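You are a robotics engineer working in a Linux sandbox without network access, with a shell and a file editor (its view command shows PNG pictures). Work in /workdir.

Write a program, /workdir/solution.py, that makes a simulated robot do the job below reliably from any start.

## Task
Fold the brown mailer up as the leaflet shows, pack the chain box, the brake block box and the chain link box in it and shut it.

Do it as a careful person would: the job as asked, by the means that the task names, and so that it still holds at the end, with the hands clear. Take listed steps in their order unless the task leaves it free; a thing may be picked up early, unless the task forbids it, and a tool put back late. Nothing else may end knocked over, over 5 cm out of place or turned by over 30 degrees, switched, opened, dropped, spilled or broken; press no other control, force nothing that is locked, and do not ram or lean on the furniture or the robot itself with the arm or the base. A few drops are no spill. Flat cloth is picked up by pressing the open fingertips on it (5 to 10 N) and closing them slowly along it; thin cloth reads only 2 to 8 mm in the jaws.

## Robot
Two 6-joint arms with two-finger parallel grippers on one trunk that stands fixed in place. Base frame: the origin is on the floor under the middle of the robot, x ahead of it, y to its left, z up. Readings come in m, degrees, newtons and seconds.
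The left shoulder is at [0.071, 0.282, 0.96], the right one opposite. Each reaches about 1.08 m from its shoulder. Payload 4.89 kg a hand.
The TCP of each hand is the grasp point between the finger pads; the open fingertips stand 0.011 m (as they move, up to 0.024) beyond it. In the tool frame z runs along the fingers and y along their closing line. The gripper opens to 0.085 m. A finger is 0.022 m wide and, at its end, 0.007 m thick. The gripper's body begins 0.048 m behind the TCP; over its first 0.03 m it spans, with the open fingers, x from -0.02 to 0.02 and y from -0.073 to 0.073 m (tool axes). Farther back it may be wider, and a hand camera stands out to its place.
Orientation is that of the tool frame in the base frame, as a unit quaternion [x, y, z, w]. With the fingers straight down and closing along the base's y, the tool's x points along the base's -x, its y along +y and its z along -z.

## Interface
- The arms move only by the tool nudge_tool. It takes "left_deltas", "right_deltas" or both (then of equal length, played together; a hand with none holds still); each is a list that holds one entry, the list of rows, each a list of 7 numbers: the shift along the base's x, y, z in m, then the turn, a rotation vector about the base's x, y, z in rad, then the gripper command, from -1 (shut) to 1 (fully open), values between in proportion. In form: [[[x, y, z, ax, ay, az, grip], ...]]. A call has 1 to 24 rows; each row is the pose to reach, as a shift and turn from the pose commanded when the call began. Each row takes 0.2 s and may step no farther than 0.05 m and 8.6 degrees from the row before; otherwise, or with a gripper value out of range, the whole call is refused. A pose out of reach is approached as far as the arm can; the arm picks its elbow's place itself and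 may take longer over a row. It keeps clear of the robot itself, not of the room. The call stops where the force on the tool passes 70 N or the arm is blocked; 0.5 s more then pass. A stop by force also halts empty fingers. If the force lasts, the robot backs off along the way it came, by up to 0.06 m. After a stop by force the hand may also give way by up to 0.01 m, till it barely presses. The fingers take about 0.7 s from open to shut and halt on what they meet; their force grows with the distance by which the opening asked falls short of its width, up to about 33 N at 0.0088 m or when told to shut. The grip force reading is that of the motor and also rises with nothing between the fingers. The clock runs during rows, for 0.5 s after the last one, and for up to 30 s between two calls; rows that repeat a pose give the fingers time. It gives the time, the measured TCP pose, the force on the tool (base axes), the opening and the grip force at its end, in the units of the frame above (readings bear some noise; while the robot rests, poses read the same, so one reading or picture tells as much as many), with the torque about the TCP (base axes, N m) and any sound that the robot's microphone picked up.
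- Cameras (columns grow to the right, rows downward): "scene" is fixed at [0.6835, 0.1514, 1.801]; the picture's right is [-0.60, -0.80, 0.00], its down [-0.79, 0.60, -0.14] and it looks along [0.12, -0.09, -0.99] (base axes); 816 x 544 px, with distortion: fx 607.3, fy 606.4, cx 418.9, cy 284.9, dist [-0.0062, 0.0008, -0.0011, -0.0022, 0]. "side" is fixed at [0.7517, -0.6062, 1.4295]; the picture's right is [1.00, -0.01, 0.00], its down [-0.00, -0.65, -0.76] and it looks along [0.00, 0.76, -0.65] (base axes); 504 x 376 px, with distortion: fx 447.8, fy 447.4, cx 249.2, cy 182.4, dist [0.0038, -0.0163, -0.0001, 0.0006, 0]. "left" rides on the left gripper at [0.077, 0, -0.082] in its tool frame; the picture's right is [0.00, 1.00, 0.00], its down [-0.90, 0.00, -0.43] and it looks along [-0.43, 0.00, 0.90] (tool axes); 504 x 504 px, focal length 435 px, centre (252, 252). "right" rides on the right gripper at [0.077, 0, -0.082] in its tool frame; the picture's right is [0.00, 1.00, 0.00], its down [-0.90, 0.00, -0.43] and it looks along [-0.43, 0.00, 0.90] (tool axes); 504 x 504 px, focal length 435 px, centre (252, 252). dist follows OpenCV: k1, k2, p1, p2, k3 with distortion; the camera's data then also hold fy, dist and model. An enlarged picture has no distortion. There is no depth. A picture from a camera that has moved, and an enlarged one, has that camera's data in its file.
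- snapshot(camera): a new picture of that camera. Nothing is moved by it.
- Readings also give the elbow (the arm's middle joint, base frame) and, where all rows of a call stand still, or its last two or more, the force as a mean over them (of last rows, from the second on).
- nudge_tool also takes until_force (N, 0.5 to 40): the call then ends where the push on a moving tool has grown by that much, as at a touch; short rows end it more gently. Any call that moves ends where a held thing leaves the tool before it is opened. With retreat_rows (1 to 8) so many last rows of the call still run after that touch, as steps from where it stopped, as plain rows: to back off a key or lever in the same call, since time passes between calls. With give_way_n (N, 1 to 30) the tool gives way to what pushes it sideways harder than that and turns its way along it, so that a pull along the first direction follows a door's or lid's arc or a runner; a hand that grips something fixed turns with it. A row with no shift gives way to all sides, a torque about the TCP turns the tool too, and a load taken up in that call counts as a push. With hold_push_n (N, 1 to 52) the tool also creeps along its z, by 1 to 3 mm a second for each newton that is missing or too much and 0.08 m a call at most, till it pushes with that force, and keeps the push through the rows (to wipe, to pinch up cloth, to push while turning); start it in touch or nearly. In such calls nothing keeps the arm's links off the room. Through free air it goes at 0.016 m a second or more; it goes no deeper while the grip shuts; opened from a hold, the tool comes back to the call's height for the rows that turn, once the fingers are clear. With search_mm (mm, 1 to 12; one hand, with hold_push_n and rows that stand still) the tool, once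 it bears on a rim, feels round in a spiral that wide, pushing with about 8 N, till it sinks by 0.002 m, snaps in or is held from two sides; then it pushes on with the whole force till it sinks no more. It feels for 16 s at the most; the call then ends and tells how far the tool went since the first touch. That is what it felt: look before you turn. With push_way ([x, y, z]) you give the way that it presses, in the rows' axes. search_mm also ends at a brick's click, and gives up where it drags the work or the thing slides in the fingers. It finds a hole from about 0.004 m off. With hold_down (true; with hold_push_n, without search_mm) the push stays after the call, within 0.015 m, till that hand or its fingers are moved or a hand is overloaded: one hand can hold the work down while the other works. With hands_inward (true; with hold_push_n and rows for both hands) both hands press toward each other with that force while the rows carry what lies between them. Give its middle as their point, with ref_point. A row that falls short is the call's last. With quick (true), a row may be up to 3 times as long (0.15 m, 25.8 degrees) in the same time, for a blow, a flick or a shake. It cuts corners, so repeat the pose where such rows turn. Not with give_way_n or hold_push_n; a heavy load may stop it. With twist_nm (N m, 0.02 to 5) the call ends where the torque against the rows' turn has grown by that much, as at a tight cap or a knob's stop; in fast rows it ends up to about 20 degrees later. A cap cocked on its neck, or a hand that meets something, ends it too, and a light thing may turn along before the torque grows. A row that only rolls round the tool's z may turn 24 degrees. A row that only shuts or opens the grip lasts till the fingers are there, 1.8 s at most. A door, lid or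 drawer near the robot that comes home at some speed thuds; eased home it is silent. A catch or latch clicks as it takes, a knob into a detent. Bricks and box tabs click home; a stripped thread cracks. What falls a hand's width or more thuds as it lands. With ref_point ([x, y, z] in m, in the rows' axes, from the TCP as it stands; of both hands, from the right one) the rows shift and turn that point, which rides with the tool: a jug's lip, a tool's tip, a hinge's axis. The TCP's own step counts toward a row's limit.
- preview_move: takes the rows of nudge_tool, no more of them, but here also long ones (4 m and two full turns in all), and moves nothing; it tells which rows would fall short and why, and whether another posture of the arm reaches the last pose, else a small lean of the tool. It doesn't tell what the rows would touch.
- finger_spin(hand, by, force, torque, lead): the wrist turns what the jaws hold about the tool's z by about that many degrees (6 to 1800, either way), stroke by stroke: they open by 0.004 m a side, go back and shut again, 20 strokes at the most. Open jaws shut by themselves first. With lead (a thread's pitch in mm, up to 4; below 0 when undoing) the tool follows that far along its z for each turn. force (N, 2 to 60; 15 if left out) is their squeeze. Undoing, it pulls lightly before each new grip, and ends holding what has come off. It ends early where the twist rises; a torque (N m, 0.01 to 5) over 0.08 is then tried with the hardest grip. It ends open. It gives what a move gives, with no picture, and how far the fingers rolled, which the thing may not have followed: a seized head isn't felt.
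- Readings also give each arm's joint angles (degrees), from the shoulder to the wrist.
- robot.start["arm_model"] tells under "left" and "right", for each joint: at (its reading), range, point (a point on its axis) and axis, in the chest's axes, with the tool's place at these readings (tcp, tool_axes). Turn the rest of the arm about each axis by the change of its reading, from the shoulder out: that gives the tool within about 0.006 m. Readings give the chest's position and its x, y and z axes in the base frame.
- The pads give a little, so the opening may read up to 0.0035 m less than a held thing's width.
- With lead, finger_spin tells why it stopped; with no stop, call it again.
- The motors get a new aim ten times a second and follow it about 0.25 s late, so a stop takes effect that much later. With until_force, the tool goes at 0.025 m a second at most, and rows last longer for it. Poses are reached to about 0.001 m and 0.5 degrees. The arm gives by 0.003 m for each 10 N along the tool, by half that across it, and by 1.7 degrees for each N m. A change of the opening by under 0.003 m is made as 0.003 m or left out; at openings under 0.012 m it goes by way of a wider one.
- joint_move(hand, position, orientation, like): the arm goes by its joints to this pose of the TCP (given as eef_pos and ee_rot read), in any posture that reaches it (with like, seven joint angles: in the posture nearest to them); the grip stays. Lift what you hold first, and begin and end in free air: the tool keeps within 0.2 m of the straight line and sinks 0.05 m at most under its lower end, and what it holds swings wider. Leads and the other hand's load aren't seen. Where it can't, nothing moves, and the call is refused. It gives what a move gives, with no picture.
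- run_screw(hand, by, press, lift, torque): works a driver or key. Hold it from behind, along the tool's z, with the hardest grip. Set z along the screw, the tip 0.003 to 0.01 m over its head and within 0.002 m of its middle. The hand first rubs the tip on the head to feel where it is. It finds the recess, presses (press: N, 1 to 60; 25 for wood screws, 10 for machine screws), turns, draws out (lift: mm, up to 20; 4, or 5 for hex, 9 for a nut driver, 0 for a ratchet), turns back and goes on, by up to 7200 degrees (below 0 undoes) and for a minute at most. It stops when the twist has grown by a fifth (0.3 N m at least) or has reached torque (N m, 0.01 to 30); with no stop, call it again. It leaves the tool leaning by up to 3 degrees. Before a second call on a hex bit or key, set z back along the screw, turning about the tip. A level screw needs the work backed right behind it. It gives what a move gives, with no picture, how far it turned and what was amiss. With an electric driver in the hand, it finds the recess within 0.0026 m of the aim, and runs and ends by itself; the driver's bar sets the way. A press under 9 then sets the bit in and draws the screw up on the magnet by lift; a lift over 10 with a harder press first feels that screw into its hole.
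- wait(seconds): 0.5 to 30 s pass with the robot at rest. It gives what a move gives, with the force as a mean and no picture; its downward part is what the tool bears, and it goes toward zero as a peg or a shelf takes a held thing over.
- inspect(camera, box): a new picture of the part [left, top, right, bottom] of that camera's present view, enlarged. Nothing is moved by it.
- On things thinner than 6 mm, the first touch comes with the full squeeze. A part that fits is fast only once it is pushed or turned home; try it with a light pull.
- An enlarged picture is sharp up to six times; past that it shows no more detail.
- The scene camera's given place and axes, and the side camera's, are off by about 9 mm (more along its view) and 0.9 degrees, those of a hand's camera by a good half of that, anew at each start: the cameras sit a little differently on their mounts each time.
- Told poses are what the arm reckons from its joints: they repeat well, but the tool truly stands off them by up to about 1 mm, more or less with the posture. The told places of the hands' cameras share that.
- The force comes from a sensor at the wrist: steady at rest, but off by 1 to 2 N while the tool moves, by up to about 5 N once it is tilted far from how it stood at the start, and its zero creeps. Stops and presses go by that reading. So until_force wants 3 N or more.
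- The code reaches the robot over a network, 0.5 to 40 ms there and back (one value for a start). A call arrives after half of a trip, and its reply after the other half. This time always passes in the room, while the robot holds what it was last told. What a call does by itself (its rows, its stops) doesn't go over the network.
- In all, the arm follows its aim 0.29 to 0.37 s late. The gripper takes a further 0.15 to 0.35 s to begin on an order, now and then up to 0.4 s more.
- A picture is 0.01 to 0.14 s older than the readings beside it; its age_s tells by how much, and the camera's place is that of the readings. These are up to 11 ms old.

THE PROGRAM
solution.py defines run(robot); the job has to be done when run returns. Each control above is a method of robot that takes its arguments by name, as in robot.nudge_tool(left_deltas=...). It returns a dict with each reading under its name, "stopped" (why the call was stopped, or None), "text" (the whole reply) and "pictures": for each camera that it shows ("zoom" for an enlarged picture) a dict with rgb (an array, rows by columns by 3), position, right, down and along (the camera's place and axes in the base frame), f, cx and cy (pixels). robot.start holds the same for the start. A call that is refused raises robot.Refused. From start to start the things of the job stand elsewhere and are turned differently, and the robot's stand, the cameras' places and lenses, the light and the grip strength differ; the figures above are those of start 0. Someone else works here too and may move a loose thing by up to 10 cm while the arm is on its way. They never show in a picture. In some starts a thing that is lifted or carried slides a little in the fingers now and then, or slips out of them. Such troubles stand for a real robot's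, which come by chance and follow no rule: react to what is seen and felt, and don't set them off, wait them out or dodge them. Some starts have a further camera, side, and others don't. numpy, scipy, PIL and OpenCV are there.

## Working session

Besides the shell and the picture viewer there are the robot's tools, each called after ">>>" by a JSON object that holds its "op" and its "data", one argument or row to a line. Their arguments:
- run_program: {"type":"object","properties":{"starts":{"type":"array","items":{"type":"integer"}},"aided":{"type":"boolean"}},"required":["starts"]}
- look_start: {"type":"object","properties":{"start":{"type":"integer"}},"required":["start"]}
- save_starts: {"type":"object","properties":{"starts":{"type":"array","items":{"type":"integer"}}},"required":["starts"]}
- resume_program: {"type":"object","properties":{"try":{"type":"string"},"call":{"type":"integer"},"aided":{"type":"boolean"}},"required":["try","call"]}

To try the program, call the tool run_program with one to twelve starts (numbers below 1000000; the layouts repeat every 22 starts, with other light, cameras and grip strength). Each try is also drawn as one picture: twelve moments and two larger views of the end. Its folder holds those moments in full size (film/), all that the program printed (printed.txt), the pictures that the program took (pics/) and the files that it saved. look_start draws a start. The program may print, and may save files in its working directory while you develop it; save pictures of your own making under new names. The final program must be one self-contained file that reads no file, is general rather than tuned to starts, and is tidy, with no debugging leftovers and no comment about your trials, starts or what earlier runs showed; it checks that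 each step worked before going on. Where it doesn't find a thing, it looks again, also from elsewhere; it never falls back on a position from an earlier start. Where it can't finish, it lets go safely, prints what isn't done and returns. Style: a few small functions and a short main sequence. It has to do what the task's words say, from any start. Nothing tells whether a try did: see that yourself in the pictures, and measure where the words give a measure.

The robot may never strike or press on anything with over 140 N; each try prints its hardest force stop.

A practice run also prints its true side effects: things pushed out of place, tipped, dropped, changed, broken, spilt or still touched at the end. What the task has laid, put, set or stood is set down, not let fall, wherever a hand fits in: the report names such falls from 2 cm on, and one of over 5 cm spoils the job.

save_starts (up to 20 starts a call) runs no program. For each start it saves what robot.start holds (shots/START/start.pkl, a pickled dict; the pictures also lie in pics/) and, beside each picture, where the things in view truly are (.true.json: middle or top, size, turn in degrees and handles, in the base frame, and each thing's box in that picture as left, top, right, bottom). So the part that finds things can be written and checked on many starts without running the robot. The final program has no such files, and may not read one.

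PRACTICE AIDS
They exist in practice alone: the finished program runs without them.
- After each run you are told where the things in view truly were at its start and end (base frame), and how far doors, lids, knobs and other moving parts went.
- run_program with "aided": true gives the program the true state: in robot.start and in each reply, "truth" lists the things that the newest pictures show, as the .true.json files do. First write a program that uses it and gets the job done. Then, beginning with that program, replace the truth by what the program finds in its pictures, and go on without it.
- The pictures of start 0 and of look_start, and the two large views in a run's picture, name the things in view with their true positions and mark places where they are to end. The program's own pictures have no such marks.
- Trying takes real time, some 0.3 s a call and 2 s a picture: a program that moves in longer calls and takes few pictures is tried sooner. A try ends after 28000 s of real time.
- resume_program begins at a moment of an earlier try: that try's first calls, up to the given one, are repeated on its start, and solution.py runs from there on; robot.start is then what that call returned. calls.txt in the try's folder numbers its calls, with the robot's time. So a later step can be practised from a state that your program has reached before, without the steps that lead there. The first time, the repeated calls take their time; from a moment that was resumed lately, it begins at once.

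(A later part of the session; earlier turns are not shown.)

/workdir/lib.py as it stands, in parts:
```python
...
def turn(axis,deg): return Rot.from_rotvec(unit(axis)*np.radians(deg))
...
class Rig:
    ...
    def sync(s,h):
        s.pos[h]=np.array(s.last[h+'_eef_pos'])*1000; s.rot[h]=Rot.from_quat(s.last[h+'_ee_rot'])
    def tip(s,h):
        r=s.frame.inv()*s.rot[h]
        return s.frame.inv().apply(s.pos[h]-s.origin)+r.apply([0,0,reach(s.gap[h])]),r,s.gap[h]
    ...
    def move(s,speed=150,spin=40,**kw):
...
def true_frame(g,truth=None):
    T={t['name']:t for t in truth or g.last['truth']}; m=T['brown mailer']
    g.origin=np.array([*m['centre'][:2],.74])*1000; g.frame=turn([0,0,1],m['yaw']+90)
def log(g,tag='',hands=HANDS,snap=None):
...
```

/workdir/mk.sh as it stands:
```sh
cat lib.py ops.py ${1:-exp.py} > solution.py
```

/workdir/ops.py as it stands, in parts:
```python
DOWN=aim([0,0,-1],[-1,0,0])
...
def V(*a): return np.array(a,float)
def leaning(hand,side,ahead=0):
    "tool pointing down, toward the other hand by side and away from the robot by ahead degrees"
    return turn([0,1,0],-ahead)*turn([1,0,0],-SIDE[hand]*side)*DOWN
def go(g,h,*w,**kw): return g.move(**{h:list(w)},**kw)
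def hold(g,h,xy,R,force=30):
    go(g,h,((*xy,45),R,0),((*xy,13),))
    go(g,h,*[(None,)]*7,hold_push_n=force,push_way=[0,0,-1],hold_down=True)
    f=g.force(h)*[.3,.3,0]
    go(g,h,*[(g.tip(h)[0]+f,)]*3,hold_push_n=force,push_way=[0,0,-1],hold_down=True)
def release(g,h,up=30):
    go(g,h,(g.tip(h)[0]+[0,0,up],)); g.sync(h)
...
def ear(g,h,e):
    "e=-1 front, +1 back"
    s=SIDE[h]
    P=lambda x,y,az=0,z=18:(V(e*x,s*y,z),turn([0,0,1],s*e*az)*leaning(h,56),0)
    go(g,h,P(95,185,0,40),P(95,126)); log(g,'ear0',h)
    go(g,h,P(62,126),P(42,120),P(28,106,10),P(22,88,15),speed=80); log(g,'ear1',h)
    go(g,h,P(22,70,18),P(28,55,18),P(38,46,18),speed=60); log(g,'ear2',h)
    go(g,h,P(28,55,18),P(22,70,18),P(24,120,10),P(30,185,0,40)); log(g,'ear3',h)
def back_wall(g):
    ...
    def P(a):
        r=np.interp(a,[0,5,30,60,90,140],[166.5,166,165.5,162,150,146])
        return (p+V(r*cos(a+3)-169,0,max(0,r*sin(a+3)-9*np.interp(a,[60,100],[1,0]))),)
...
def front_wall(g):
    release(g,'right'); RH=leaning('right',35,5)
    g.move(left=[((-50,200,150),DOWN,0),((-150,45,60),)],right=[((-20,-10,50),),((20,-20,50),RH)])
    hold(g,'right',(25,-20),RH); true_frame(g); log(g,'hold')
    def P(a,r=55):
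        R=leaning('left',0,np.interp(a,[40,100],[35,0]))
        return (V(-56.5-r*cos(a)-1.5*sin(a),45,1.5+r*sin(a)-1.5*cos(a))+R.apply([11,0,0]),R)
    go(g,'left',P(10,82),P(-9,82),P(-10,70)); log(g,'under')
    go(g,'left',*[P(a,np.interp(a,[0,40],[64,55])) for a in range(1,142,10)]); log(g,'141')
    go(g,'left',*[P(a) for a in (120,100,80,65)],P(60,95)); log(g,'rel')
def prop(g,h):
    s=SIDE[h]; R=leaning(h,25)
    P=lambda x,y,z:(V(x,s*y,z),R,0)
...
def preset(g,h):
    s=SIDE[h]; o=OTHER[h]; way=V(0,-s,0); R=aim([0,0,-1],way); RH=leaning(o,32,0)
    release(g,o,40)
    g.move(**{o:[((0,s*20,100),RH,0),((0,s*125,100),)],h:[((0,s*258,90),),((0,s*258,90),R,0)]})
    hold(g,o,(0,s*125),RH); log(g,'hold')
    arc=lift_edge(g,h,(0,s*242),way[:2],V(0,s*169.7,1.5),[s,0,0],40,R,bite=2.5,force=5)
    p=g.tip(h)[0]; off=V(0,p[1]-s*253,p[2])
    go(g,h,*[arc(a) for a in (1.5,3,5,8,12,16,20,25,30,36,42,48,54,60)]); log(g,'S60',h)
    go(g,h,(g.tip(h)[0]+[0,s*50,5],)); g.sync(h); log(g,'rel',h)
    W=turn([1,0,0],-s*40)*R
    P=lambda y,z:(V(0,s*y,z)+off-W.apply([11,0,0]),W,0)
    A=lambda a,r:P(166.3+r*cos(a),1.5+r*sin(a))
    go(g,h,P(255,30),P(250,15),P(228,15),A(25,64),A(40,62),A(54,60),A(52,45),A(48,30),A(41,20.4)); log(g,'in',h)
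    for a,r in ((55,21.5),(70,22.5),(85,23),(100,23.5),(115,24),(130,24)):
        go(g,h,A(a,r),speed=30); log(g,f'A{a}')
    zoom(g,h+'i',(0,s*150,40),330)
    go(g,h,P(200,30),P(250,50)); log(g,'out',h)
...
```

View /workdir/tmp/a.jpg

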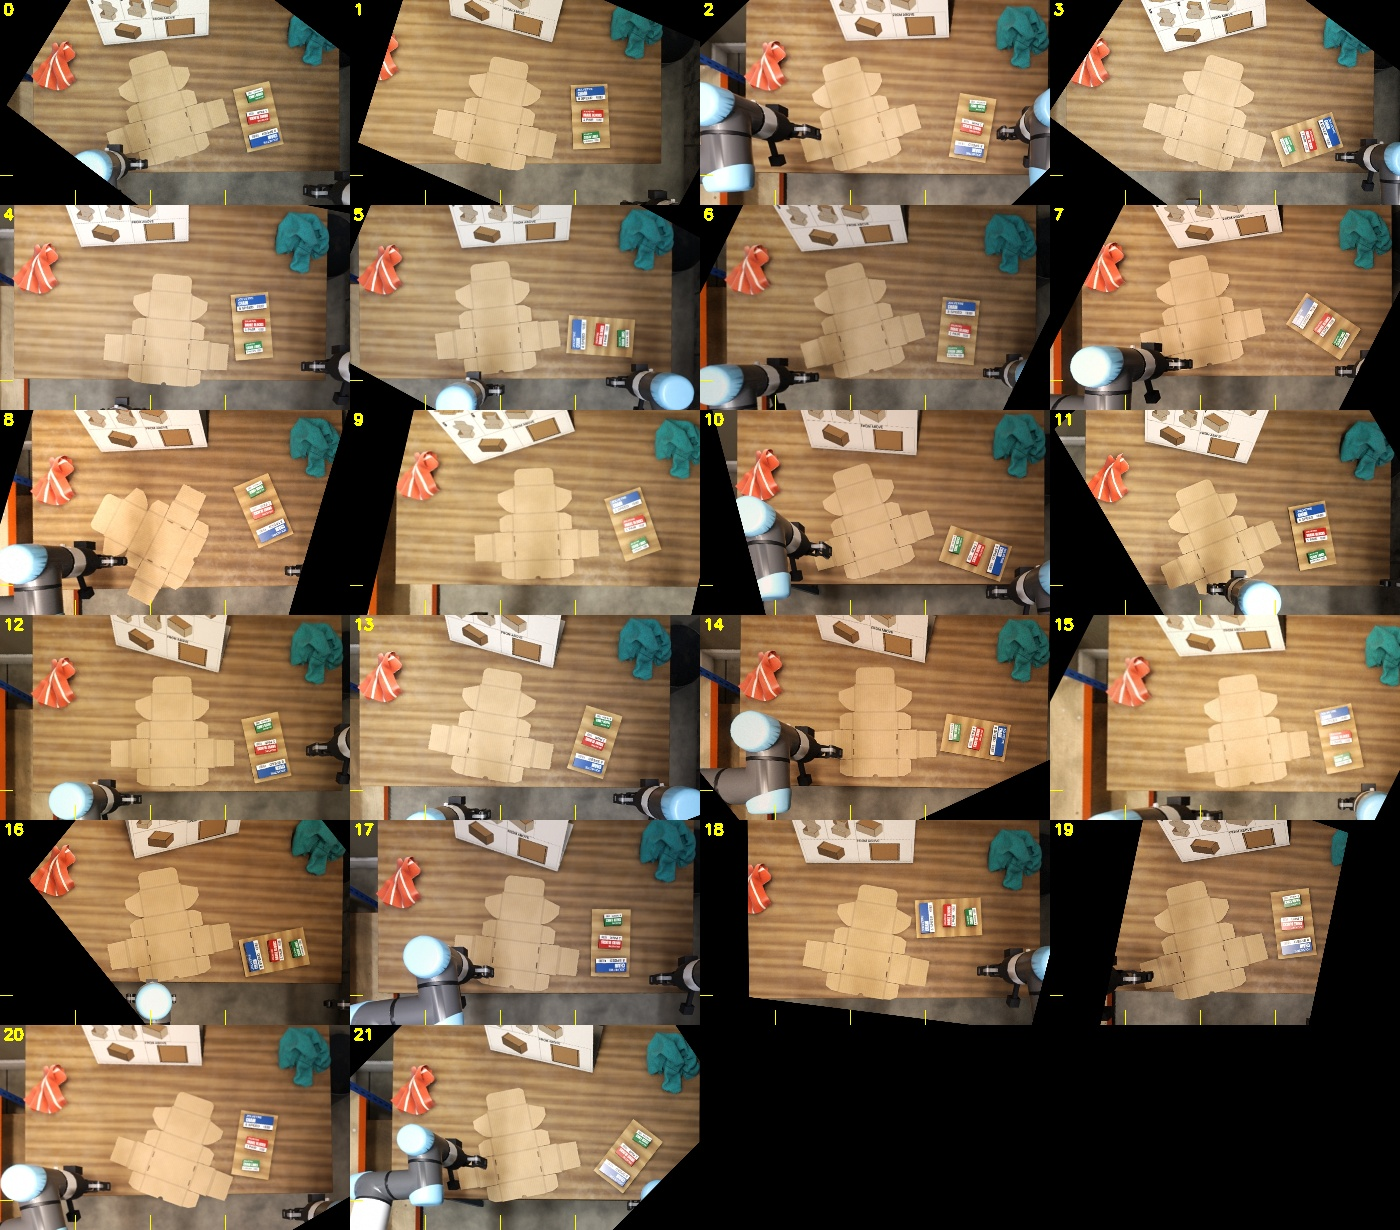

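```bash
cd /workdir && cat >> ops.py <<'EOF'
def drag(g,h,path,force=12,gap=85):
    "path: (x,y,yaw) poses of the mailer in the base frame"
    go(g,h,((0,0,150),DOWN,gap),((0,0,8),))
    go(g,h,*[(None,)]*4,hold_push_n=force)
    z=g.tip(h)[0][2]
    go(g,h,*[(g.frame.inv().apply(V(x,y,g.origin[2]+z)-g.origin),g.frame.inv()*turn([0,0,1],a)*DOWN) for x,y,a in path],hold_push_n=force,speed=80,spin=25)
    g.sync(h); release(g,h,30); true_frame(g); log(g,f'dragged {g.origin}')
EOF
cat > exp.py <<'EOF'
def run(robot):
    g=Rig(robot); g.last=robot.wait(seconds=.5); true_frame(g); log(g,'start')
    T={t['name']:t for t in g.last['truth']}
    y=max(T[n]['centre'][1] for n in T if n.endswith('box'))*1000+345
    y=max(y,160); x0,y0=g.origin[:2]; a0=T['brown mailer']['yaw']+90
    drag(g,'left',[(x0,max(y,y0),a0),(695,y,0)])
    back_wall(g); front_wall(g)
    release(g,'right',60); g.move(left=((-60,100,150),leaning('left',20),0),right=((0,-190,120),))
    go(g,'left',((0,10,100),)); hold(g,'left',(0,8),leaning('left',20)); true_frame(g)
    ear(g,'right',-1); ear(g,'right',1); preset(g,'right')
EOF
python3 - <<'EOF'
s=open('/workdir/ops.py').read()
s=s.replace("(115,24),(130,24))","(118,24))")
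s=s.replace("""for a in range(1,142,10)]); log(g,'141')
""","""for a in range(1,142,10)]); log(g,'141')
    go(g,'left',*[P(a) for a in (120,100,80,55)]); log(g,'rel0')
    go(g,'left',*[P(a) for a in (80,100,120,131,141)]); g.robot.wait(seconds=20); log(g,'141')
""")
open('/workdir/ops.py','w').write(s)
EOF
sh mk.sh
```

```text
(no output)
```

>>> {"op": "run_program", "data": {
  "starts": [1,5,8,15],
  "aided": true
}}

```text
start 1: the program ran to its end; ended at 143 s after 66 calls; force stops 0; side effects: mailer right side is still touched; mailer right front ear is still touched; picture: runs/034_start1/film.png
truly, at the start (base frame, m): brown mailer middle [0.771, 0.308, 0.741], turned -102.0 degrees; chain box middle [0.929, -0.073, 0.758], turned -86.0 degrees; brown mailer inside top [0.775, 0.307, 0.743], turned -102.0 degrees; brake block box middle [0.841, -0.081, 0.758], turned -91.0 degrees; chain link box middle [0.756, -0.076, 0.757], turned -84.0 degrees; brown mailer front wall middle [0.68, 0.327, 0.741], turned to -0.0 degrees (shut 90.0, open 0.0); brown mailer right front ear middle [0.658, 0.214, 0.741], turned to -0.0 degrees (shut 90.0, open 0.0); brown mailer left front ear middle [0.705, 0.44, 0.741], turned to -0.0 degrees (shut 90.0, open 0.0); brown mailer right outer wall middle [0.744, 0.181, 0.741], turned to -0.0 degrees (shut 90.0, open 0.0); order board middle [0.841, -0.076, 0.744], turned -88.0 degrees; brown mailer left outer wall middle [0.798, 0.435, 0.741], turned to -0.0 degrees (shut 90.0, open 0.0); brown mailer right inner wall middle [0.728, 0.103, 0.741], turned to 0.0 degrees (shut 90.0, open 0.0); brown mailer right wall top middle [0.736, 0.142, 0.741], turned to 0.0 degrees (shut 90.0, open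 0.0)
truly, at the end (base frame, m): brown mailer middle [0.698, 0.28, 0.742], turned -91.0 degrees; chain box middle [0.929, -0.073, 0.758], turned -86.0 degrees; brown mailer inside top [0.702, 0.28, 0.743], turned -91.0 degrees; brake block box middle [0.841, -0.081, 0.758], turned -91.0 degrees; chain link box middle [0.756, -0.076, 0.757], turned -84.0 degrees; brown mailer right outer wall middle [0.697, 0.15, 0.741], turned to -0.0 degrees (shut 90.0, open 0.0); brown mailer right front ear middle [0.656, 0.188, 0.782], turned to 84.3 degrees (shut 90.0, open 0.0); brown mailer right wall top middle [0.697, 0.111, 0.744], turned to 36.4 degrees (shut 90.0, open 0.0); brown mailer right inner wall middle [0.696, 0.09, 0.777], turned to 23.4 degrees (shut 90.0, open 0.0); brown mailer right back ear middle [0.789, 0.164, 0.742], turned to 0.0 degrees (shut 90.0, open 0.0); brown mailer front wall middle [0.633, 0.281, 0.777], turned to 75.3 degrees (shut 90.0, open 0.0); brown mailer back wall middle [0.792, 0.279, 0.742], turned to -0.0 degrees (shut 90.0, open 0.0); brown mailer right lid wing middle [0.854, 0.169, 0.789], turned to 0.0 degrees (shut 90.0, open 0.0); order board middle [0.841, -0.076, 0.744], turned -88.0 degrees; brown mailer lid middle [0.855, 0.278, 0.789], turned to 60.0 degrees (shut 90.0, open 0.0); brown mailer left front ear middle [0.634, 0.396, 0.775], turned to -0.7 degrees (shut 90.0, open 0.0)
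truly, parts that move: brown mailer front wall turns from 90 (shut) to 0 (open) degrees: -0 at the start, -0 to 139.5 on the way, 75.3 at the end; brown mailer right front ear turns from 90 (shut) to 0 (open) degrees: -0 at the start, -9.1 to 165.1 on the way, 84.3 at the end; brown mailer left front ear turns from 90 (shut) to 0 (open) degrees: -0 at the start, -9.1 to -0 on the way, -0.7 at the end; brown mailer right outer wall turns from 90 (shut) to 0 (open) degrees: -0 at the start, -0 to 0.1 on the way, -0 at the end; brown mailer left outer wall turns from 90 (shut) to 0 (open) degrees: -0 at the start, -0 to 0.1 on the way, 0 at the end; brown mailer right inner wall turns from 90 (shut) to 0 (open) degrees: 0 at the start, -0.3 to 49.4 on the way, 23.4 at the end; brown mailer right wall top turns from 90 (shut) to 0 (open) degrees: 0 at the start, 0 to 77.7 on the way, 36.4 at the end; brown mailer back wall turns from 90 (shut) to 0 (open) degrees: -0 at the start, -0.8 to 7.4 on the way, -0 at the end

start 5: the program ran to its end; ended at 148 s after 66 calls; force stops 0; side effects: mailer right side is still touched; mailer right front ear is still touched; picture: runs/034_start5/film.png
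truly, at the start (base frame, m): brown mailer middle [0.755, 0.317, 0.741], turned -84.0 degrees; chain box middle [0.774, 0.001, 0.758], turned -2.0 degrees; brown mailer inside top [0.758, 0.318, 0.743], turned -84.0 degrees; brake block box middle [0.773, -0.088, 0.758], turned -7.0 degrees; chain link box middle [0.758, -0.172, 0.757], turned 0.0 degrees; order board middle [0.768, -0.087, 0.744], turned -4.0 degrees; brown mailer front wall middle [0.662, 0.307, 0.741], turned to 0.0 degrees (shut 90.0, open 0.0); brown mailer left front ear middle [0.651, 0.422, 0.741], turned to -0.0 degrees (shut 90.0, open 0.0); brown mailer right front ear middle [0.676, 0.193, 0.741], turned to -0.0 degrees (shut 90.0, open 0.0); brown mailer left outer wall middle [0.741, 0.446, 0.741], turned to -0.0 degrees (shut 90.0, open 0.0); brown mailer left wall top middle [0.737, 0.486, 0.741], turned to 0.0 degrees (shut 90.0, open 0.0); brown mailer right outer wall middle [0.768, 0.188, 0.741], turned to -0.0 degrees (shut 90.0, open 0.0); brown mailer left inner wall middle [0.732, 0.525, 0.741], turned to 0.0 degrees (shut 90.0, open 0.0); brown mailer right inner wall middle [0.777, 0.109, 0.741], turned to 0.0 degrees (shut 90.0, open 0.0); brown mailer back wall middle [0.847, 0.327, 0.741], turned to -0.0 degrees (shut 90.0, open 0.0); brown mailer right wall top middle [0.772, 0.148, 0.741], turned to 0.0 degrees (shut 90.0, open 0.0)
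truly, at the end (base frame, m): brown mailer middle [0.699, 0.336, 0.742], turned -90.0 degrees; chain box middle [0.774, 0.001, 0.758], turned -2.0 degrees; brown mailer inside top [0.703, 0.336, 0.743], turned -90.0 degrees; brake block box middle [0.773, -0.088, 0.758], turned -7.0 degrees; chain link box middle [0.758, -0.172, 0.757], turned 0.0 degrees; brown mailer right outer wall middle [0.7, 0.206, 0.741], turned to -0.0 degrees (shut 90.0, open 0.0); brown mailer right front ear middle [0.659, 0.243, 0.782], turned to 83.6 degrees (shut 90.0, open 0.0); brown mailer right wall top middle [0.7, 0.167, 0.744], turned to 38.6 degrees (shut 90.0, open 0.0); brown mailer right inner wall middle [0.7, 0.146, 0.777], turned to 22.1 degrees (shut 90.0, open 0.0); brown mailer right back ear middle [0.791, 0.221, 0.742], turned to 0.2 degrees (shut 90.0, open 0.0); brown mailer front wall middle [0.634, 0.335, 0.777], turned to 76.3 degrees (shut 90.0, open 0.0); brown mailer back wall middle [0.792, 0.336, 0.741], turned to -0.0 degrees (shut 90.0, open 0.0); order board middle [0.768, -0.087, 0.744], turned -4.0 degrees; brown mailer right lid wing middle [0.883, 0.228, 0.749], turned to -0.0 degrees (shut 90.0, open 0.0); brown mailer lid middle [0.883, 0.337, 0.749], turned to 7.7 degrees (shut 90.0, open 0.0); brown mailer left front ear middle [0.633, 0.45, 0.776], turned to -0.9 degrees (shut 90.0, open 0.0)
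truly, parts that move: brown mailer front wall turns from 90 (shut) to 0 (open) degrees: 0 at the start, 0 to 138 on the way, 76.3 at the end; brown mailer left front ear turns from 90 (shut) to 0 (open) degrees: -0 at the start, -6 to -0 on the way, -0.9 at the end; brown mailer right front ear turns from 90 (shut) to 0 (open) degrees: -0 at the start, -6 to 164.3 on the way, 83.6 at the end; brown mailer left outer wall turns from 90 (shut) to 0 (open) degrees: -0 at the start, -0 to 0.1 on the way, 0 at the end; brown mailer left wall top turns from 90 (shut) to 0 (open) degrees: 0 at the start, 0 to 0 on the way, -0 at the end; brown mailer right outer wall turns from 90 (shut) to 0 (open) degrees: -0 at the start, -0 to 0.2 on the way, -0 at the end; brown mailer left inner wall turns from 90 (shut) to 0 (open) degrees: 0 at the start, 0 to 0 on the way, 0 at the end; brown mailer right inner wall turns from 90 (shut) to 0 (open) degrees: 0 at the start, -0.2 to 49 on the way, 22.1 at the end

start 8: the program ran to its end; ended at 123 s after 66 calls; force stops 4, the hardest at 102 N; side effects: mailer is still touched; picture: runs/034_start8/film.png
truly, at the start (base frame, m): brown mailer middle [0.77, 0.237, 0.741], turned -28.0 degrees; chain box middle [0.816, -0.18, 0.758], turned 114.0 degrees; brown mailer inside top [0.772, 0.24, 0.743], turned -28.0 degrees; brake block box middle [0.895, -0.143, 0.758], turned 109.0 degrees; chain link box middle [0.978, -0.119, 0.757], turned 116.0 degrees; brown mailer left back ear middle [0.712, 0.372, 0.741], turned to 0.0 degrees (shut 90.0, open 0.0); brown mailer left outer wall middle [0.656, 0.298, 0.741], turned to -0.0 degrees (shut 90.0, open 0.0); brown mailer left wall top middle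 [0.621, 0.317, 0.741], turned to -0.0 degrees (shut 90.0, open 0.0); brown mailer back wall middle [0.814, 0.319, 0.741], turned to -0.0 degrees (shut 90.0, open 0.0); brown mailer left inner wall middle [0.586, 0.336, 0.741], turned to -0.0 degrees (shut 90.0, open 0.0); brown mailer left front ear middle [0.626, 0.21, 0.741], turned to -0.0 degrees (shut 90.0, open 0.0); brown mailer left lid wing middle [0.761, 0.45, 0.741], turned to 0.0 degrees (shut 90.0, open 0.0); brown mailer front wall middle [0.727, 0.155, 0.741], turned to 0.0 degrees (shut 90.0, open 0.0); brown mailer lid middle [0.858, 0.399, 0.741], turned to -0.0 degrees (shut 90.0, open 0.0); brown mailer right back ear middle [0.915, 0.263, 0.741], turned to 0.0 degrees (shut 90.0, open 0.0); brown mailer right outer wall middle [0.885, 0.175, 0.741], turned to -0.0 degrees (shut 90.0, open 0.0)
truly, at the end (base frame, m): brown mailer middle [0.731, 0.225, 0.741], turned -38.0 degrees; chain box middle [0.816, -0.18, 0.758], turned 114.0 degrees; brown mailer inside top [0.733, 0.228, 0.743], turned -38.0 degrees; brake block box middle [0.895, -0.143, 0.758], turned 109.0 degrees; chain link box middle [0.978, -0.119, 0.757], turned 116.0 degrees; brown mailer front wall middle [0.674, 0.152, 0.742], turned to 0.0 degrees (shut 90.0, open 0.0); brown mailer right outer wall middle [0.833, 0.145, 0.742], turned to 0.0 degrees (shut 90.0, open 0.0); brown mailer right front ear middle [0.765, 0.082, 0.742], turned to 0.0 degrees (shut 90.0, open 0.0); brown mailer right inner wall middle [0.896, 0.097, 0.742], turned to -0.0 degrees (shut 90.0, open 0.0); brown mailer back wall middle [0.787, 0.298, 0.747], turned to 9.2 degrees (shut 90.0, open 0.0); brown mailer right wall top middle [0.865,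 0.121, 0.742], turned to -0.0 degrees (shut 90.0, open 0.0); brown mailer right back ear middle [0.877, 0.226, 0.747], turned to 0.0 degrees (shut 90.0, open 0.0); brown mailer left front ear middle [0.583, 0.223, 0.742], turned to 0.0 degrees (shut 90.0, open 0.0); brown mailer left outer wall middle [0.628, 0.305, 0.742], turned to 0.0 degrees (shut 90.0, open 0.0); brown mailer left back ear middle [0.696, 0.368, 0.747], turned to 0.0 degrees (shut 90.0, open 0.0); brown mailer lid middle [0.84, 0.366, 0.775], turned to 14.5 degrees (shut 90.0, open 0.0)
truly, parts that move: brown mailer left back ear turns from 90 (shut) to 0 (open) degrees: 0 at the start, 0 to 0 on the way, 0 at the end; brown mailer left outer wall turns from 90 (shut) to 0 (open) degrees: -0 at the start, -0 to -0 on the way, 0 at the end; brown mailer left wall top turns from 90 (shut) to 0 (open) degrees: -0 at the start, -0 to -0 on the way, 0 at the end; brown mailer back wall turns from 90 (shut) to 0 (open) degrees: -0 at the start, -0 to 9.2 on the way, 9.2 at the end; brown mailer left inner wall turns from 90 (shut) to 0 (open) degrees: -0 at the start, -0 to -0 on the way, 0 at the end; brown mailer left front ear turns from 90 (shut) to 0 (open) degrees: -0 at the start, -0 to -0 on the way, 0 at the end; brown mailer left lid wing turns from 90 (shut) to 0 (open) degrees: 0 at the start, 0 to 0.2 on the way, 0.1 at the end; brown mailer front wall turns from 90 (shut) to 0 (open) degrees: 0 at the start, 0 to 0.2 on the way, 0 at the end

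start 15: the program ran to its end; ended at 143 s after 66 calls; force stops 0; side effects: mailer right side is still touched; mailer right front ear is still touched; picture: runs/034_start15/film.png
truly, at the start (base frame, m): brown mailer middle [0.757, 0.11, 0.741], turned -81.0 degrees; chain box middle [0.899, -0.236, 0.758], turned -76.0 degrees; brown mailer inside top [0.761, 0.111, 0.743], turned -81.0 degrees; brake block box middle [0.814, -0.259, 0.758], turned -81.0 degrees; chain link box middle [0.729, -0.267, 0.757], turned -74.0 degrees; brown mailer front wall middle [0.666, 0.097, 0.741], turned to 0.0 degrees (shut 90.0, open 0.0); brown mailer left front ear middle [0.65, 0.211, 0.741], turned to -0.0 degrees (shut 90.0, open 0.0); brown mailer right front ear middle [0.684, -0.017, 0.741], turned to -0.0 degrees (shut 90.0, open 0.0); brown mailer left outer wall middle [0.738, 0.239, 0.741], turned to -0.0 degrees (shut 90.0, open 0.0); order board middle [0.813, -0.254, 0.744], turned -78.0 degrees; brown mailer left wall top middle [0.732, 0.278, 0.741], turned to 0.0 degrees (shut 90.0, open 0.0); brown mailer left inner wall middle [0.726, 0.317, 0.741], turned to 0.0 degrees (shut 90.0, open 0.0); brown mailer right outer wall middle [0.777, -0.018, 0.741], turned to -0.0 degrees (shut 90.0, open 0.0); brown mailer right wall top middle [0.783, -0.058, 0.741], turned to 0.0 degrees (shut 90.0, open 0.0); brown mailer right inner wall middle [0.788, -0.096, 0.741], turned to 0.0 degrees (shut 90.0, open 0.0); brown mailer back wall middle [0.85, 0.124, 0.741], turned to -0.0 degrees (shut 90.0, open 0.0)
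truly, at the end (base frame, m): brown mailer middle [0.702, 0.15, 0.742], turned -89.0 degrees; chain box middle [0.899, -0.236, 0.758], turned -76.0 degrees; brown mailer inside top [0.706, 0.15, 0.743], turned -89.0 degrees; brake block box middle [0.814, -0.259, 0.758], turned -81.0 degrees; chain link box middle [0.729, -0.267, 0.757], turned -74.0 degrees; brown mailer right outer wall middle [0.704, 0.02, 0.741], turned to -0.0 degrees (shut 90.0, open 0.0); brown mailer right front ear middle [0.664, 0.057, 0.781], turned to 83.1 degrees (shut 90.0, open 0.0); brown mailer right wall top middle [0.705, -0.019, 0.744], turned to 36.7 degrees (shut 90.0, open 0.0); brown mailer right inner wall middle [0.705, -0.04, 0.777], turned to 23.0 degrees (shut 90.0, open 0.0); brown mailer right back ear middle [0.795, 0.036, 0.748], turned to 0.1 degrees (shut 90.0, open 0.0); brown mailer front wall middle [0.638, 0.149, 0.777], turned to 77.4 degrees (shut 90.0, open 0.0); brown mailer back wall middle [0.795, 0.151, 0.748], turned to 10.1 degrees (shut 90.0, open 0.0); order board middle [0.813, -0.254, 0.744], turned -78.0 degrees; brown mailer right lid wing middle [0.881, 0.044, 0.778], turned to 0.0 degrees (shut 90.0, open 0.0); brown mailer lid middle [0.88, 0.153, 0.778], turned to 15.3 degrees (shut 90.0, open 0.0); brown mailer left front ear middle [0.636, 0.264, 0.776], turned to -0.8 degrees (shut 90.0, open 0.0)
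truly, parts that move: brown mailer front wall turns from 90 (shut) to 0 (open) degrees: 0 at the start, 0 to 139 on the way, 77.4 at the end; brown mailer left front ear turns from 90 (shut) to 0 (open) degrees: -0 at the start, -7.9 to 0.1 on the way, -0.8 at the end; brown mailer right front ear turns from 90 (shut) to 0 (open) degrees: -0 at the start, -7.9 to 164.6 on the way, 83.1 at the end; brown mailer left outer wall turns from 90 (shut) to 0 (open) degrees: -0 at the start, -0 to -0 on the way, 0 at the end; brown mailer left wall top turns from 90 (shut) to 0 (open) degrees: 0 at the start, 0 to 0 on the way, -0 at the end; brown mailer left inner wall turns from 90 (shut) to 0 (open) degrees: 0 at the start, 0 to 0 on the way, -0 at the end; brown mailer right outer wall turns from 90 (shut) to 0 (open) degrees: -0 at the start, -0 to -0 on the way, -0 at the end; brown mailer right wall top turns from 90 (shut) to 0 (open) degrees: 0 at the start, 0 to 79.1 on the way, 36.7 at the end
```

```bash
cd /workdir && ./L 4 | sed -E 's/ t=[0-9]+//; s/ o0.0//g' | grep -vE "^(ear0|ear1|down|A55|A85|A100|130|start|rest)" | cut -c1-150
```

```text
== /workdir/runs/034_start1
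dragged [703. 281. 740.] L(-8.2,-8.8,25.1) F(0.4,0.4,-0.1) o85.3 M=0,0,2y-1t0
hold L(149.2,109.7,80.6) F(-0.0,0.1,-0.1) R(-42.0,0.4,9.4) F(-0.6,-1.0,29.9)
edge L(237.8,100.9,2.4) F(7.8,2.6,0.1)
set L(220.1,100.4,58.6) F(8.9,4.4,3.4) M=-1,0,1y-1t0 bw=3 l=29 llw=10
up L(-11.5,101.2,126.3) F(0.1,0.0,2.5) R(-46.1,-0.1,8.9) F(-10.4,-4.5,30.0) M=-13,1,31y0t37 bw=7 l=129 llw=8 tf=-2
141 L(17.3,64.9,44.0) F(-1.3,0.4,0.8) R(-44.5,0.1,9.6) F(-6.9,-2.7,30.3)
rel L(129.1,201.2,142.4) F(-1.3,0.9,0.1) R(-44.4,0.1,9.6) F(-6.4,-4.0,30.6)
hold L(-148.3,45.0,59.9) F(-0.1,0.4,0.0) R(26.8,-20.6,4.9) F(-0.4,1.5,30.5) M=0,0,1y-1t0 bw=0
under L(-134.2,45.3,-19.3) F(0.5,-1.9,-1.5) R(26.8,-20.6,4.9) F(-1.0,1.0,31.1)
141 L(-27.1,45.3,37.8) F(-8.1,2.0,4.4) R(27.1,-20.7,4.9) F(1.0,1.4,29.4) M=1,0,1y-1t0 fw=139 l=61 lfe=-7 rfe=-7
rel0 L(-98.9,45.6,40.1) F(0.9,-2.0,-0.8) R(27.1,-20.7,4.9) F(1.1,0.9,29.7) fw=69 lfe=-1 rfe=-1
141 L(-27.5,45.4,37.5) F(-7.7,0.8,4.3) R(27.1,-20.7,4.9) F(1.1,1.5,29.4) fw=139 lfe=-7 rfe=-7
rel L(-115.8,45.5,77.6) F(0.8,-1.3,-1.4) R(27.1,-20.8,4.9) F(0.8,0.5,29.4) fw=83 lfe=-1 rfe=-1
ear2 R(-37.8,-46.6,18.3) F(-2.5,-0.4,0.3) fw=74 rfe=165
ear3 R(-29.4,-185.0,40.5) F(-2.7,0.5,-0.1) rfe=84
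ear2 R(37.9,-46.3,18.0) F(-2.9,-0.8,1.0)
ear3 R(30.8,-185.1,40.8) F(-3.3,-0.1,0.5)
hold L(0.6,-126.6,3.2) F(-2.7,-0.5,30.3) R(0.4,-258.1,90.3) F(-0.5,-0.1,-0.4) M=-1,0,2y-1t0 fw=75 l=60
edge R(0.2,-254.9,-0.2) F(-1.9,-6.1,0.8)
S60 R(0.5,-218.5,64.0) F(-1.9,-4.7,4.3) M=-2,0,2y-1t0 riw=49 rwt=12
rel R(-0.2,-267.0,66.4) F(-0.1,-0.0,-0.1) riw=20 rwt=0
in R(-0.0,-192.4,7.9) F(-2.0,-1.4,0.4) riw=43 rwt=10
A70 L(0.8,-126.5,3.2) F(-3.4,0.7,30.3) R(0.2,-185.7,13.4) F(-2.0,-4.5,-3.6) riw=47 rwt=29
A118 L(0.8,-126.4,3.2) F(-2.9,0.4,30.0) R(0.2,-167.2,16.1) F(-3.7,-5.4,2.1) riw=46 rwt=78
out R(0.2,-260.1,42.2) F(-2.2,0.6,0.4) riw=23 rwt=36
== /workdir/runs/034_start5
   >> ['stopped in row 1 (left hand): the held thing left the tool; the commanded pose is now the measured one']
dragged [703. 339. 740.] L(-8.0,7.5,26.9) F(0.1,0.2,-0.2) o85.1 M=0,0,2y1t0
hold L(149.7,109.7,80.6) F(0.5,0.4,-0.8) R(-42.0,0.1,9.0) F(2.1,1.4,29.8) M=0,0,1y1t0
edge L(238.8,100.5,2.5) F(4.5,2.2,0.3)
set L(218.3,98.6,55.3) F(0.7,-0.5,0.4) M=-1,-1,1y1t0 llw=1
up L(-10.7,100.4,126.5) F(1.2,0.9,0.9) R(-43.0,-0.5,9.0) F(-0.4,-1.7,29.9) M=-1,-1,2y1t0 fw=1
141 L(17.8,65.2,44.2) F(1.0,0.2,0.3) R(-43.0,-0.5,9.0) F(-0.6,-1.3,30.0)
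rel L(129.0,200.7,143.1) F(0.6,-0.3,0.2) R(-43.0,-0.5,9.0) F(-0.7,-1.3,30.1)
hold L(-148.5,47.1,60.7) F(0.8,0.1,0.2) R(27.1,-17.5,3.8) F(-1.4,-0.4,29.1) M=0,0,1y1t0 l=7
under L(-134.6,45.7,-18.0) F(-0.7,-0.8,-0.5) R(27.1,-17.5,3.8) F(-1.3,-0.4,29.2)
141 L(-26.6,44.9,39.2) F(-5.6,-0.6,4.9) R(28.2,-17.8,4.1) F(1.7,-0.8,29.5) M=2,0,1y0t0 fw=137 l=8 lfe=-4 rfe=-4
rel0 L(-99.1,45.3,41.1) F(-0.2,-0.5,-0.4) R(28.2,-17.8,4.1) F(0.9,-1.5,30.1) fw=68 lfe=-1 rfe=-1
141 L(-26.9,44.9,38.7) F(-5.6,0.3,4.5) R(28.2,-17.8,4.1) F(1.8,-0.9,29.3) fw=137 lfe=-4 rfe=-4
rel L(-115.6,45.0,78.1) F(-0.4,0.0,-0.7) R(28.3,-17.9,4.1) F(1.5,-1.2,29.9) fw=82 lfe=-1 rfe=-1
ear2 R(-37.4,-46.3,18.2) F(1.5,-2.5,0.8) fw=74 rfe=164
ear3 R(-29.7,-185.7,40.4) F(0.4,-1.6,-0.7) rfe=84
ear2 R(38.4,-46.2,18.2) F(0.3,-2.8,-1.2)
ear3 R(30.3,-184.6,40.5) F(0.6,-1.3,-0.4)
hold L(1.2,-125.1,4.3) F(-1.0,-0.4,32.2) R(0.3,-258.3,90.5) F(0.2,0.0,-0.1) M=-2,-1,2y0t0 fw=76
edge R(0.7,-255.5,-0.8) F(0.8,-5.8,0.0)
S60 R(0.5,-219.6,63.5) F(-0.1,-4.2,4.3) M=-2,0,2y0t0 riw=49 rwt=12
rel R(0.0,-267.9,66.1) F(0.5,0.1,-0.5) riw=20 rwt=0
in R(0.2,-192.8,6.8) F(0.7,-2.9,-0.6) riw=43 rwt=11
A70 L(1.5,-124.9,4.4) F(-1.0,1.1,29.7) R(-0.1,-186.4,12.6) F(1.5,-5.1,-3.7) riw=45 rwt=30
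A118 L(1.5,-124.9,4.4) F(-0.3,1.0,29.4) R(0.1,-167.3,15.3) F(-0.6,-6.9,0.5) riw=42 rwt=82
out R(-0.0,-261.1,42.0) F(0.7,-1.6,-0.9) riw=22 rwt=39
== /workdir/runs/034_start8
   >> ['stopped in row 1 (left hand): the held thing left the tool; the commanded pose is now the measured one']
dragged [730. 227. 740.] L(-22.4,28.0,24.5) F(0.7,-0.1,-0.9) o85.2 M=0,0,1y52t0
hold L(149.5,110.8,81.0) F(0.3,-0.4,0.3) R(-41.7,0.1,9.9) F(-1.1,0.1,30.4)
edge L(236.7,99.8,3.5) F(7.1,1.8,-0.2)
set L(216.0,97.3,55.9) F(-1.2,-0.2,-0.2) M=-2,-1,2y52t0 l=1
up L(-12.3,100.0,126.4) F(-2.3,-0.3,0.1) R(-43.1,-0.6,9.7) F(-5.9,-0.2,31.4) M=-2,-1,1y52t0 bw=8
141 L(17.2,64.7,43.3) F(-1.1,-0.2,0.0) R(-43.0,-0.6,9.7) F(-5.4,0.1,31.2)
rel L(127.9,199.7,143.1) F(-1.1,0.3,0.1) R(-43.0,-0.7,9.7) F(-4.5,-0.7,28.9)
   >> ['right hand out of reach, approached as far as the arm can: row 12 (row 12: joint 3 at its end (1 is at the shoulder); short by 0.005 m and 2.0
   >> ['right hand out of reach, approached as far as the arm can: row 1 (row 1: joint 3 at its end (1 is at the shoulder); short by 0.01 m and 4.0 de
hold L(-134.1,67.7,72.0) F(1.0,-0.2,0.7) R(12.2,-15.8,5.6) F(-2.7,1.5,23.8) M=0,0,1y52t0
   >> ['stopped in row 7 (left hand): the force on the tool passed its limit at 70 N (the readings are from after the stop); the commanded pose is now
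under L(-145.8,45.8,7.3) F(-1.4,3.5,4.7) R(11.8,-16.3,6.5) F(-3.4,-0.0,5.9) M=-1,-1,1y52t0
141 L(-26.2,44.5,37.4) F(0.5,-0.6,-0.3) R(12.7,-16.2,6.6) F(-2.3,-0.4,4.7) M=0,0,1y52t0
rel0 L(-99.3,44.8,41.0) F(-0.7,0.6,0.8) R(12.7,-16.2,6.6) F(-0.8,-0.1,5.4)
141 L(-25.9,45.3,36.9) F(0.5,-0.3,0.9) R(12.7,-16.2,6.6) F(-2.4,-0.1,5.4)
rel L(-116.5,44.5,79.1) F(-0.3,0.8,0.8) R(12.8,-16.2,6.6) F(-1.9,-0.1,4.9)
   >> ['right hand out of reach, approached as far as the arm can: row 1 (row 1: joint 3 at its end (1 is at the shoulder); short by 0.018 m and 0.0 d
   >> ['stopped in row 4 (left hand): the force on the tool passed its limit at 73 N (the readings are from after the stop) (hand on the other arm); t
   >> ['stopped in row 4 (left hand): the force on the tool passed its limit at 102 N (the readings are from after the stop) (hand on the other arm); 
   >> ['right hand out of reach, approached as far as the arm can: row 1 (row 1: joint 3 at its end (1 is at the shoulder); short by 0.019 m and 3.0 d
   >> ['right hand out of reach, approached as far as the arm can: row 1 (row 1: joint 3 at its end (1 is at the shoulder); short by 0.008 m and 2.0 d
   >> ['right hand out of reach, approached as far as the arm can: row 1 (row 1: joint 3 at its end (1 is at the shoulder); short by 0.012 m and 6.0 d
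ear2 R(-31.1,-30.6,51.5) F(-1.3,0.7,1.4)
   >> ['right hand out of reach, approached as far as the arm can: row 1 (row 1: joint 3 at its end (1 is at the shoulder); short by 0.012 m and 7.0 d
ear3 R(-31.7,-30.4,50.6) F(-1.6,-0.0,1.4)
   >> ['right hand out of reach, approached as far as the arm can: row 1 (row 1: joint 3 at its end (1 is at the shoulder); short by 0.028 m and 3.0 d
   >> ['right hand out of reach, approached as far as the arm can: row 1 (row 1: joint 3 at its end (1 is at the shoulder); short by 0.015 m and 2.0 d
   >> ['right hand out of reach, approached as far as the arm can: row 1 (row 1: joint 3 at its end (1 is at the shoulder); short by 0.008 m and 2.0 d
ear2 R(-29.7,-33.8,48.4) F(-2.0,0.2,1.6)
   >> ['right hand out of reach, approached as far as the arm can: row 1 (row 1: joint 3 at its end (1 is at the shoulder); short by 0.021 m and 6.0 d
ear3 R(-28.1,-34.7,46.5) F(-2.2,-0.1,1.7)
   >> ['right hand out of reach, approached as far as the arm can: row 1 (row 1: joint 3 at its end (1 is at the shoulder); short by 0.025 m and 0.0 d
   >> ['stopped in row 5 (right hand): the force on the tool passed its limit at 93 N (the readings are from after the stop); the commanded pose is no
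hold L(-21.2,-56.1,5.6) F(-3.5,5.4,17.6) R(-49.9,-53.1,46.7) F(-2.0,-2.7,-1.8) M=0,0,1y52t0
   >> ['right hand out of reach, approached as far as the arm can: row 9 (row 9: joint 3 at its end (1 is at the shoulder); short by 0.01 m and 4.0 de
   >> ['right hand out of reach, approached as far as the arm can: row 4 (row 4: joint 3 at its end (1 is at the shoulder); short by 0.004 m and 0.0 d
   >> ['right hand out of reach, approached as far as the arm can: row 1 (row 1: joint 3 at its end (1 is at the shoulder); short by 0.025 m and 0.0 d
edge R(-27.3,-202.8,36.8) F(-0.4,-0.9,1.0) M=1,-1,1y52t0
S60 R(-27.4,-166.4,98.1) F(-0.5,-0.3,0.9)
   >> ['right hand out of reach, approached as far as the arm can: row 2 (row 2: joint 3 at its end (1 is at the shoulder); short by 0.016 m and 0.0 d
rel R(-28.8,-200.1,100.5) F(-0.2,-0.3,1.5)
   >> ['right hand out of reach, approached as far as the arm can: row 1 (row 1: joint 3 at its end (1 is at the shoulder); short by 0.012 m and 7.0 d
in R(-29.5,-199.3,100.5) F(-0.4,-0.6,1.1)
   >> ['right hand out of reach, approached as far as the arm can: row 1 (row 1: joint 3 at its end (1 is at the shoulder); short by 0.004 m and 2.0 d
   >> ['right hand out of reach, approached as far as the arm can: row 1 (row 1: joint 3 at its end (1 is at the shoulder); short by 0.004 m and 2.0 d
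A70 L(-21.0,-56.4,5.4) F(-4.3,6.6,30.2) R(-30.3,-196.5,98.7) F(-0.7,-0.9,1.4)
   >> ['right hand out of reach, approached as far as the arm can: row 1 (row 1: joint 3 at its end (1 is at the shoulder); short by 0.004 m and 2.0 d
   >> ['right hand out of reach, approached as far as the arm can: row 1 (row 1: joint 3 at its end (1 is at the shoulder); short by 0.004 m and 2.0 d
   >> ['right hand out of reach, approached as far as the arm can: row 1 (row 1: joint 3 at its end (1 is at the shoulder); short by 0.004 m and 2.0 d
A118 L(-21.1,-56.4,5.4) F(-4.2,6.4,29.6) R(-31.3,-191.9,95.0) F(-0.2,-0.7,1.2)
   >> ['right hand out of reach, approached as far as the arm can: row 1 (row 1: joint 3 at its end (1 is at the shoulder); short by 0.011 m and 7.0 d
out R(-31.7,-191.0,95.0) F(-0.5,-0.4,1.4)
== /workdir/runs/034_start15
   >> ['stopped in row 1 (left hand): the held thing left the tool; the commanded pose is now the measured one']
dragged [705. 151. 740.] L(-9.9,8.9,25.9) F(-0.4,0.3,0.3) o85.2 M=0,0,2y1t0
hold L(149.1,110.1,80.9) F(0.5,0.1,-0.6) R(-42.1,0.1,9.3) F(-1.9,-0.8,30.5) M=0,0,1y1t0
edge L(238.0,100.4,3.4) F(5.9,1.9,0.5)
set L(217.4,98.5,56.9) F(0.6,0.9,-0.1) M=0,0,2y1t0 l=1
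up L(-11.1,100.4,126.8) F(0.1,0.2,-0.3) R(-42.5,0.2,9.3) F(-2.8,-0.9,30.2) M=0,0,1y1t0 bw=9
141 L(17.8,65.3,43.8) F(0.4,0.7,1.0) R(-42.5,0.2,9.3) F(-2.6,-0.7,30.6)
rel L(129.5,200.5,143.3) F(0.0,0.5,0.7) R(-42.4,0.3,9.3) F(-2.4,-1.6,30.7)
hold L(-149.3,44.7,59.6) F(0.0,0.1,-0.1) R(26.0,-19.5,4.5) F(1.0,1.2,29.9) bw=10 l=15
under L(-134.9,44.7,-18.8) F(-1.1,0.7,1.4) R(26.0,-19.5,4.5) F(0.8,1.4,29.9)
141 L(-27.6,44.8,38.9) F(-7.4,-0.1,4.1) R(26.2,-19.8,4.5) F(2.2,1.1,29.4) M=1,0,1y1t0 fw=138 lfe=-5 rfe=-5
rel0 L(-99.2,45.3,40.7) F(-0.4,0.5,1.3) R(26.2,-19.8,4.5) F(2.0,0.9,29.7) fw=69 lfe=-1 rfe=-1
141 L(-27.7,44.7,38.3) F(-6.7,-0.2,5.8) R(26.2,-19.9,4.5) F(2.3,1.1,29.2) fw=138 lfe=-6 rfe=-6
rel L(-115.6,45.1,77.9) F(-0.8,0.5,0.3) R(26.3,-19.9,4.5) F(2.2,0.3,29.3) fw=83 lfe=-1 rfe=-1
ear2 R(-37.9,-46.3,18.7) F(2.0,-2.2,1.3) fw=74 rfe=165
ear3 R(-29.9,-184.9,40.5) F(1.3,-0.9,1.6) rfe=84
ear2 R(38.2,-45.1,18.3) F(0.5,-1.0,1.3)
ear3 R(30.6,-184.2,40.5) F(1.1,-0.6,1.7) M=1,0,1y1t0
hold L(1.0,-125.3,4.5) F(0.6,1.3,29.2) R(0.3,-257.5,90.6) F(-0.3,0.1,0.3) M=-1,0,2y1t0 fw=78 rfe=83
edge R(0.0,-254.8,-0.3) F(-1.6,-4.7,-0.1)
S60 R(0.4,-218.6,63.7) F(0.5,-4.7,5.2) riw=50 rwt=12
rel R(0.4,-266.9,66.3) F(-0.2,0.2,-0.2) riw=20 rwt=0
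in R(-0.8,-192.2,7.5) F(0.4,-2.9,1.8) riw=43 rwt=10
A70 L(1.2,-125.1,4.4) F(0.3,1.7,29.2) R(-1.0,-185.9,13.0) F(0.6,-5.2,-2.0) riw=46 rwt=28
A118 L(1.2,-125.1,4.4) F(0.7,1.5,28.9) R(-0.4,-166.4,15.8) F(0.4,-3.9,2.9) rwt=79
out R(-0.8,-260.3,42.9) F(0.2,-1.1,0.6) fw=77 riw=23 rwt=37
```

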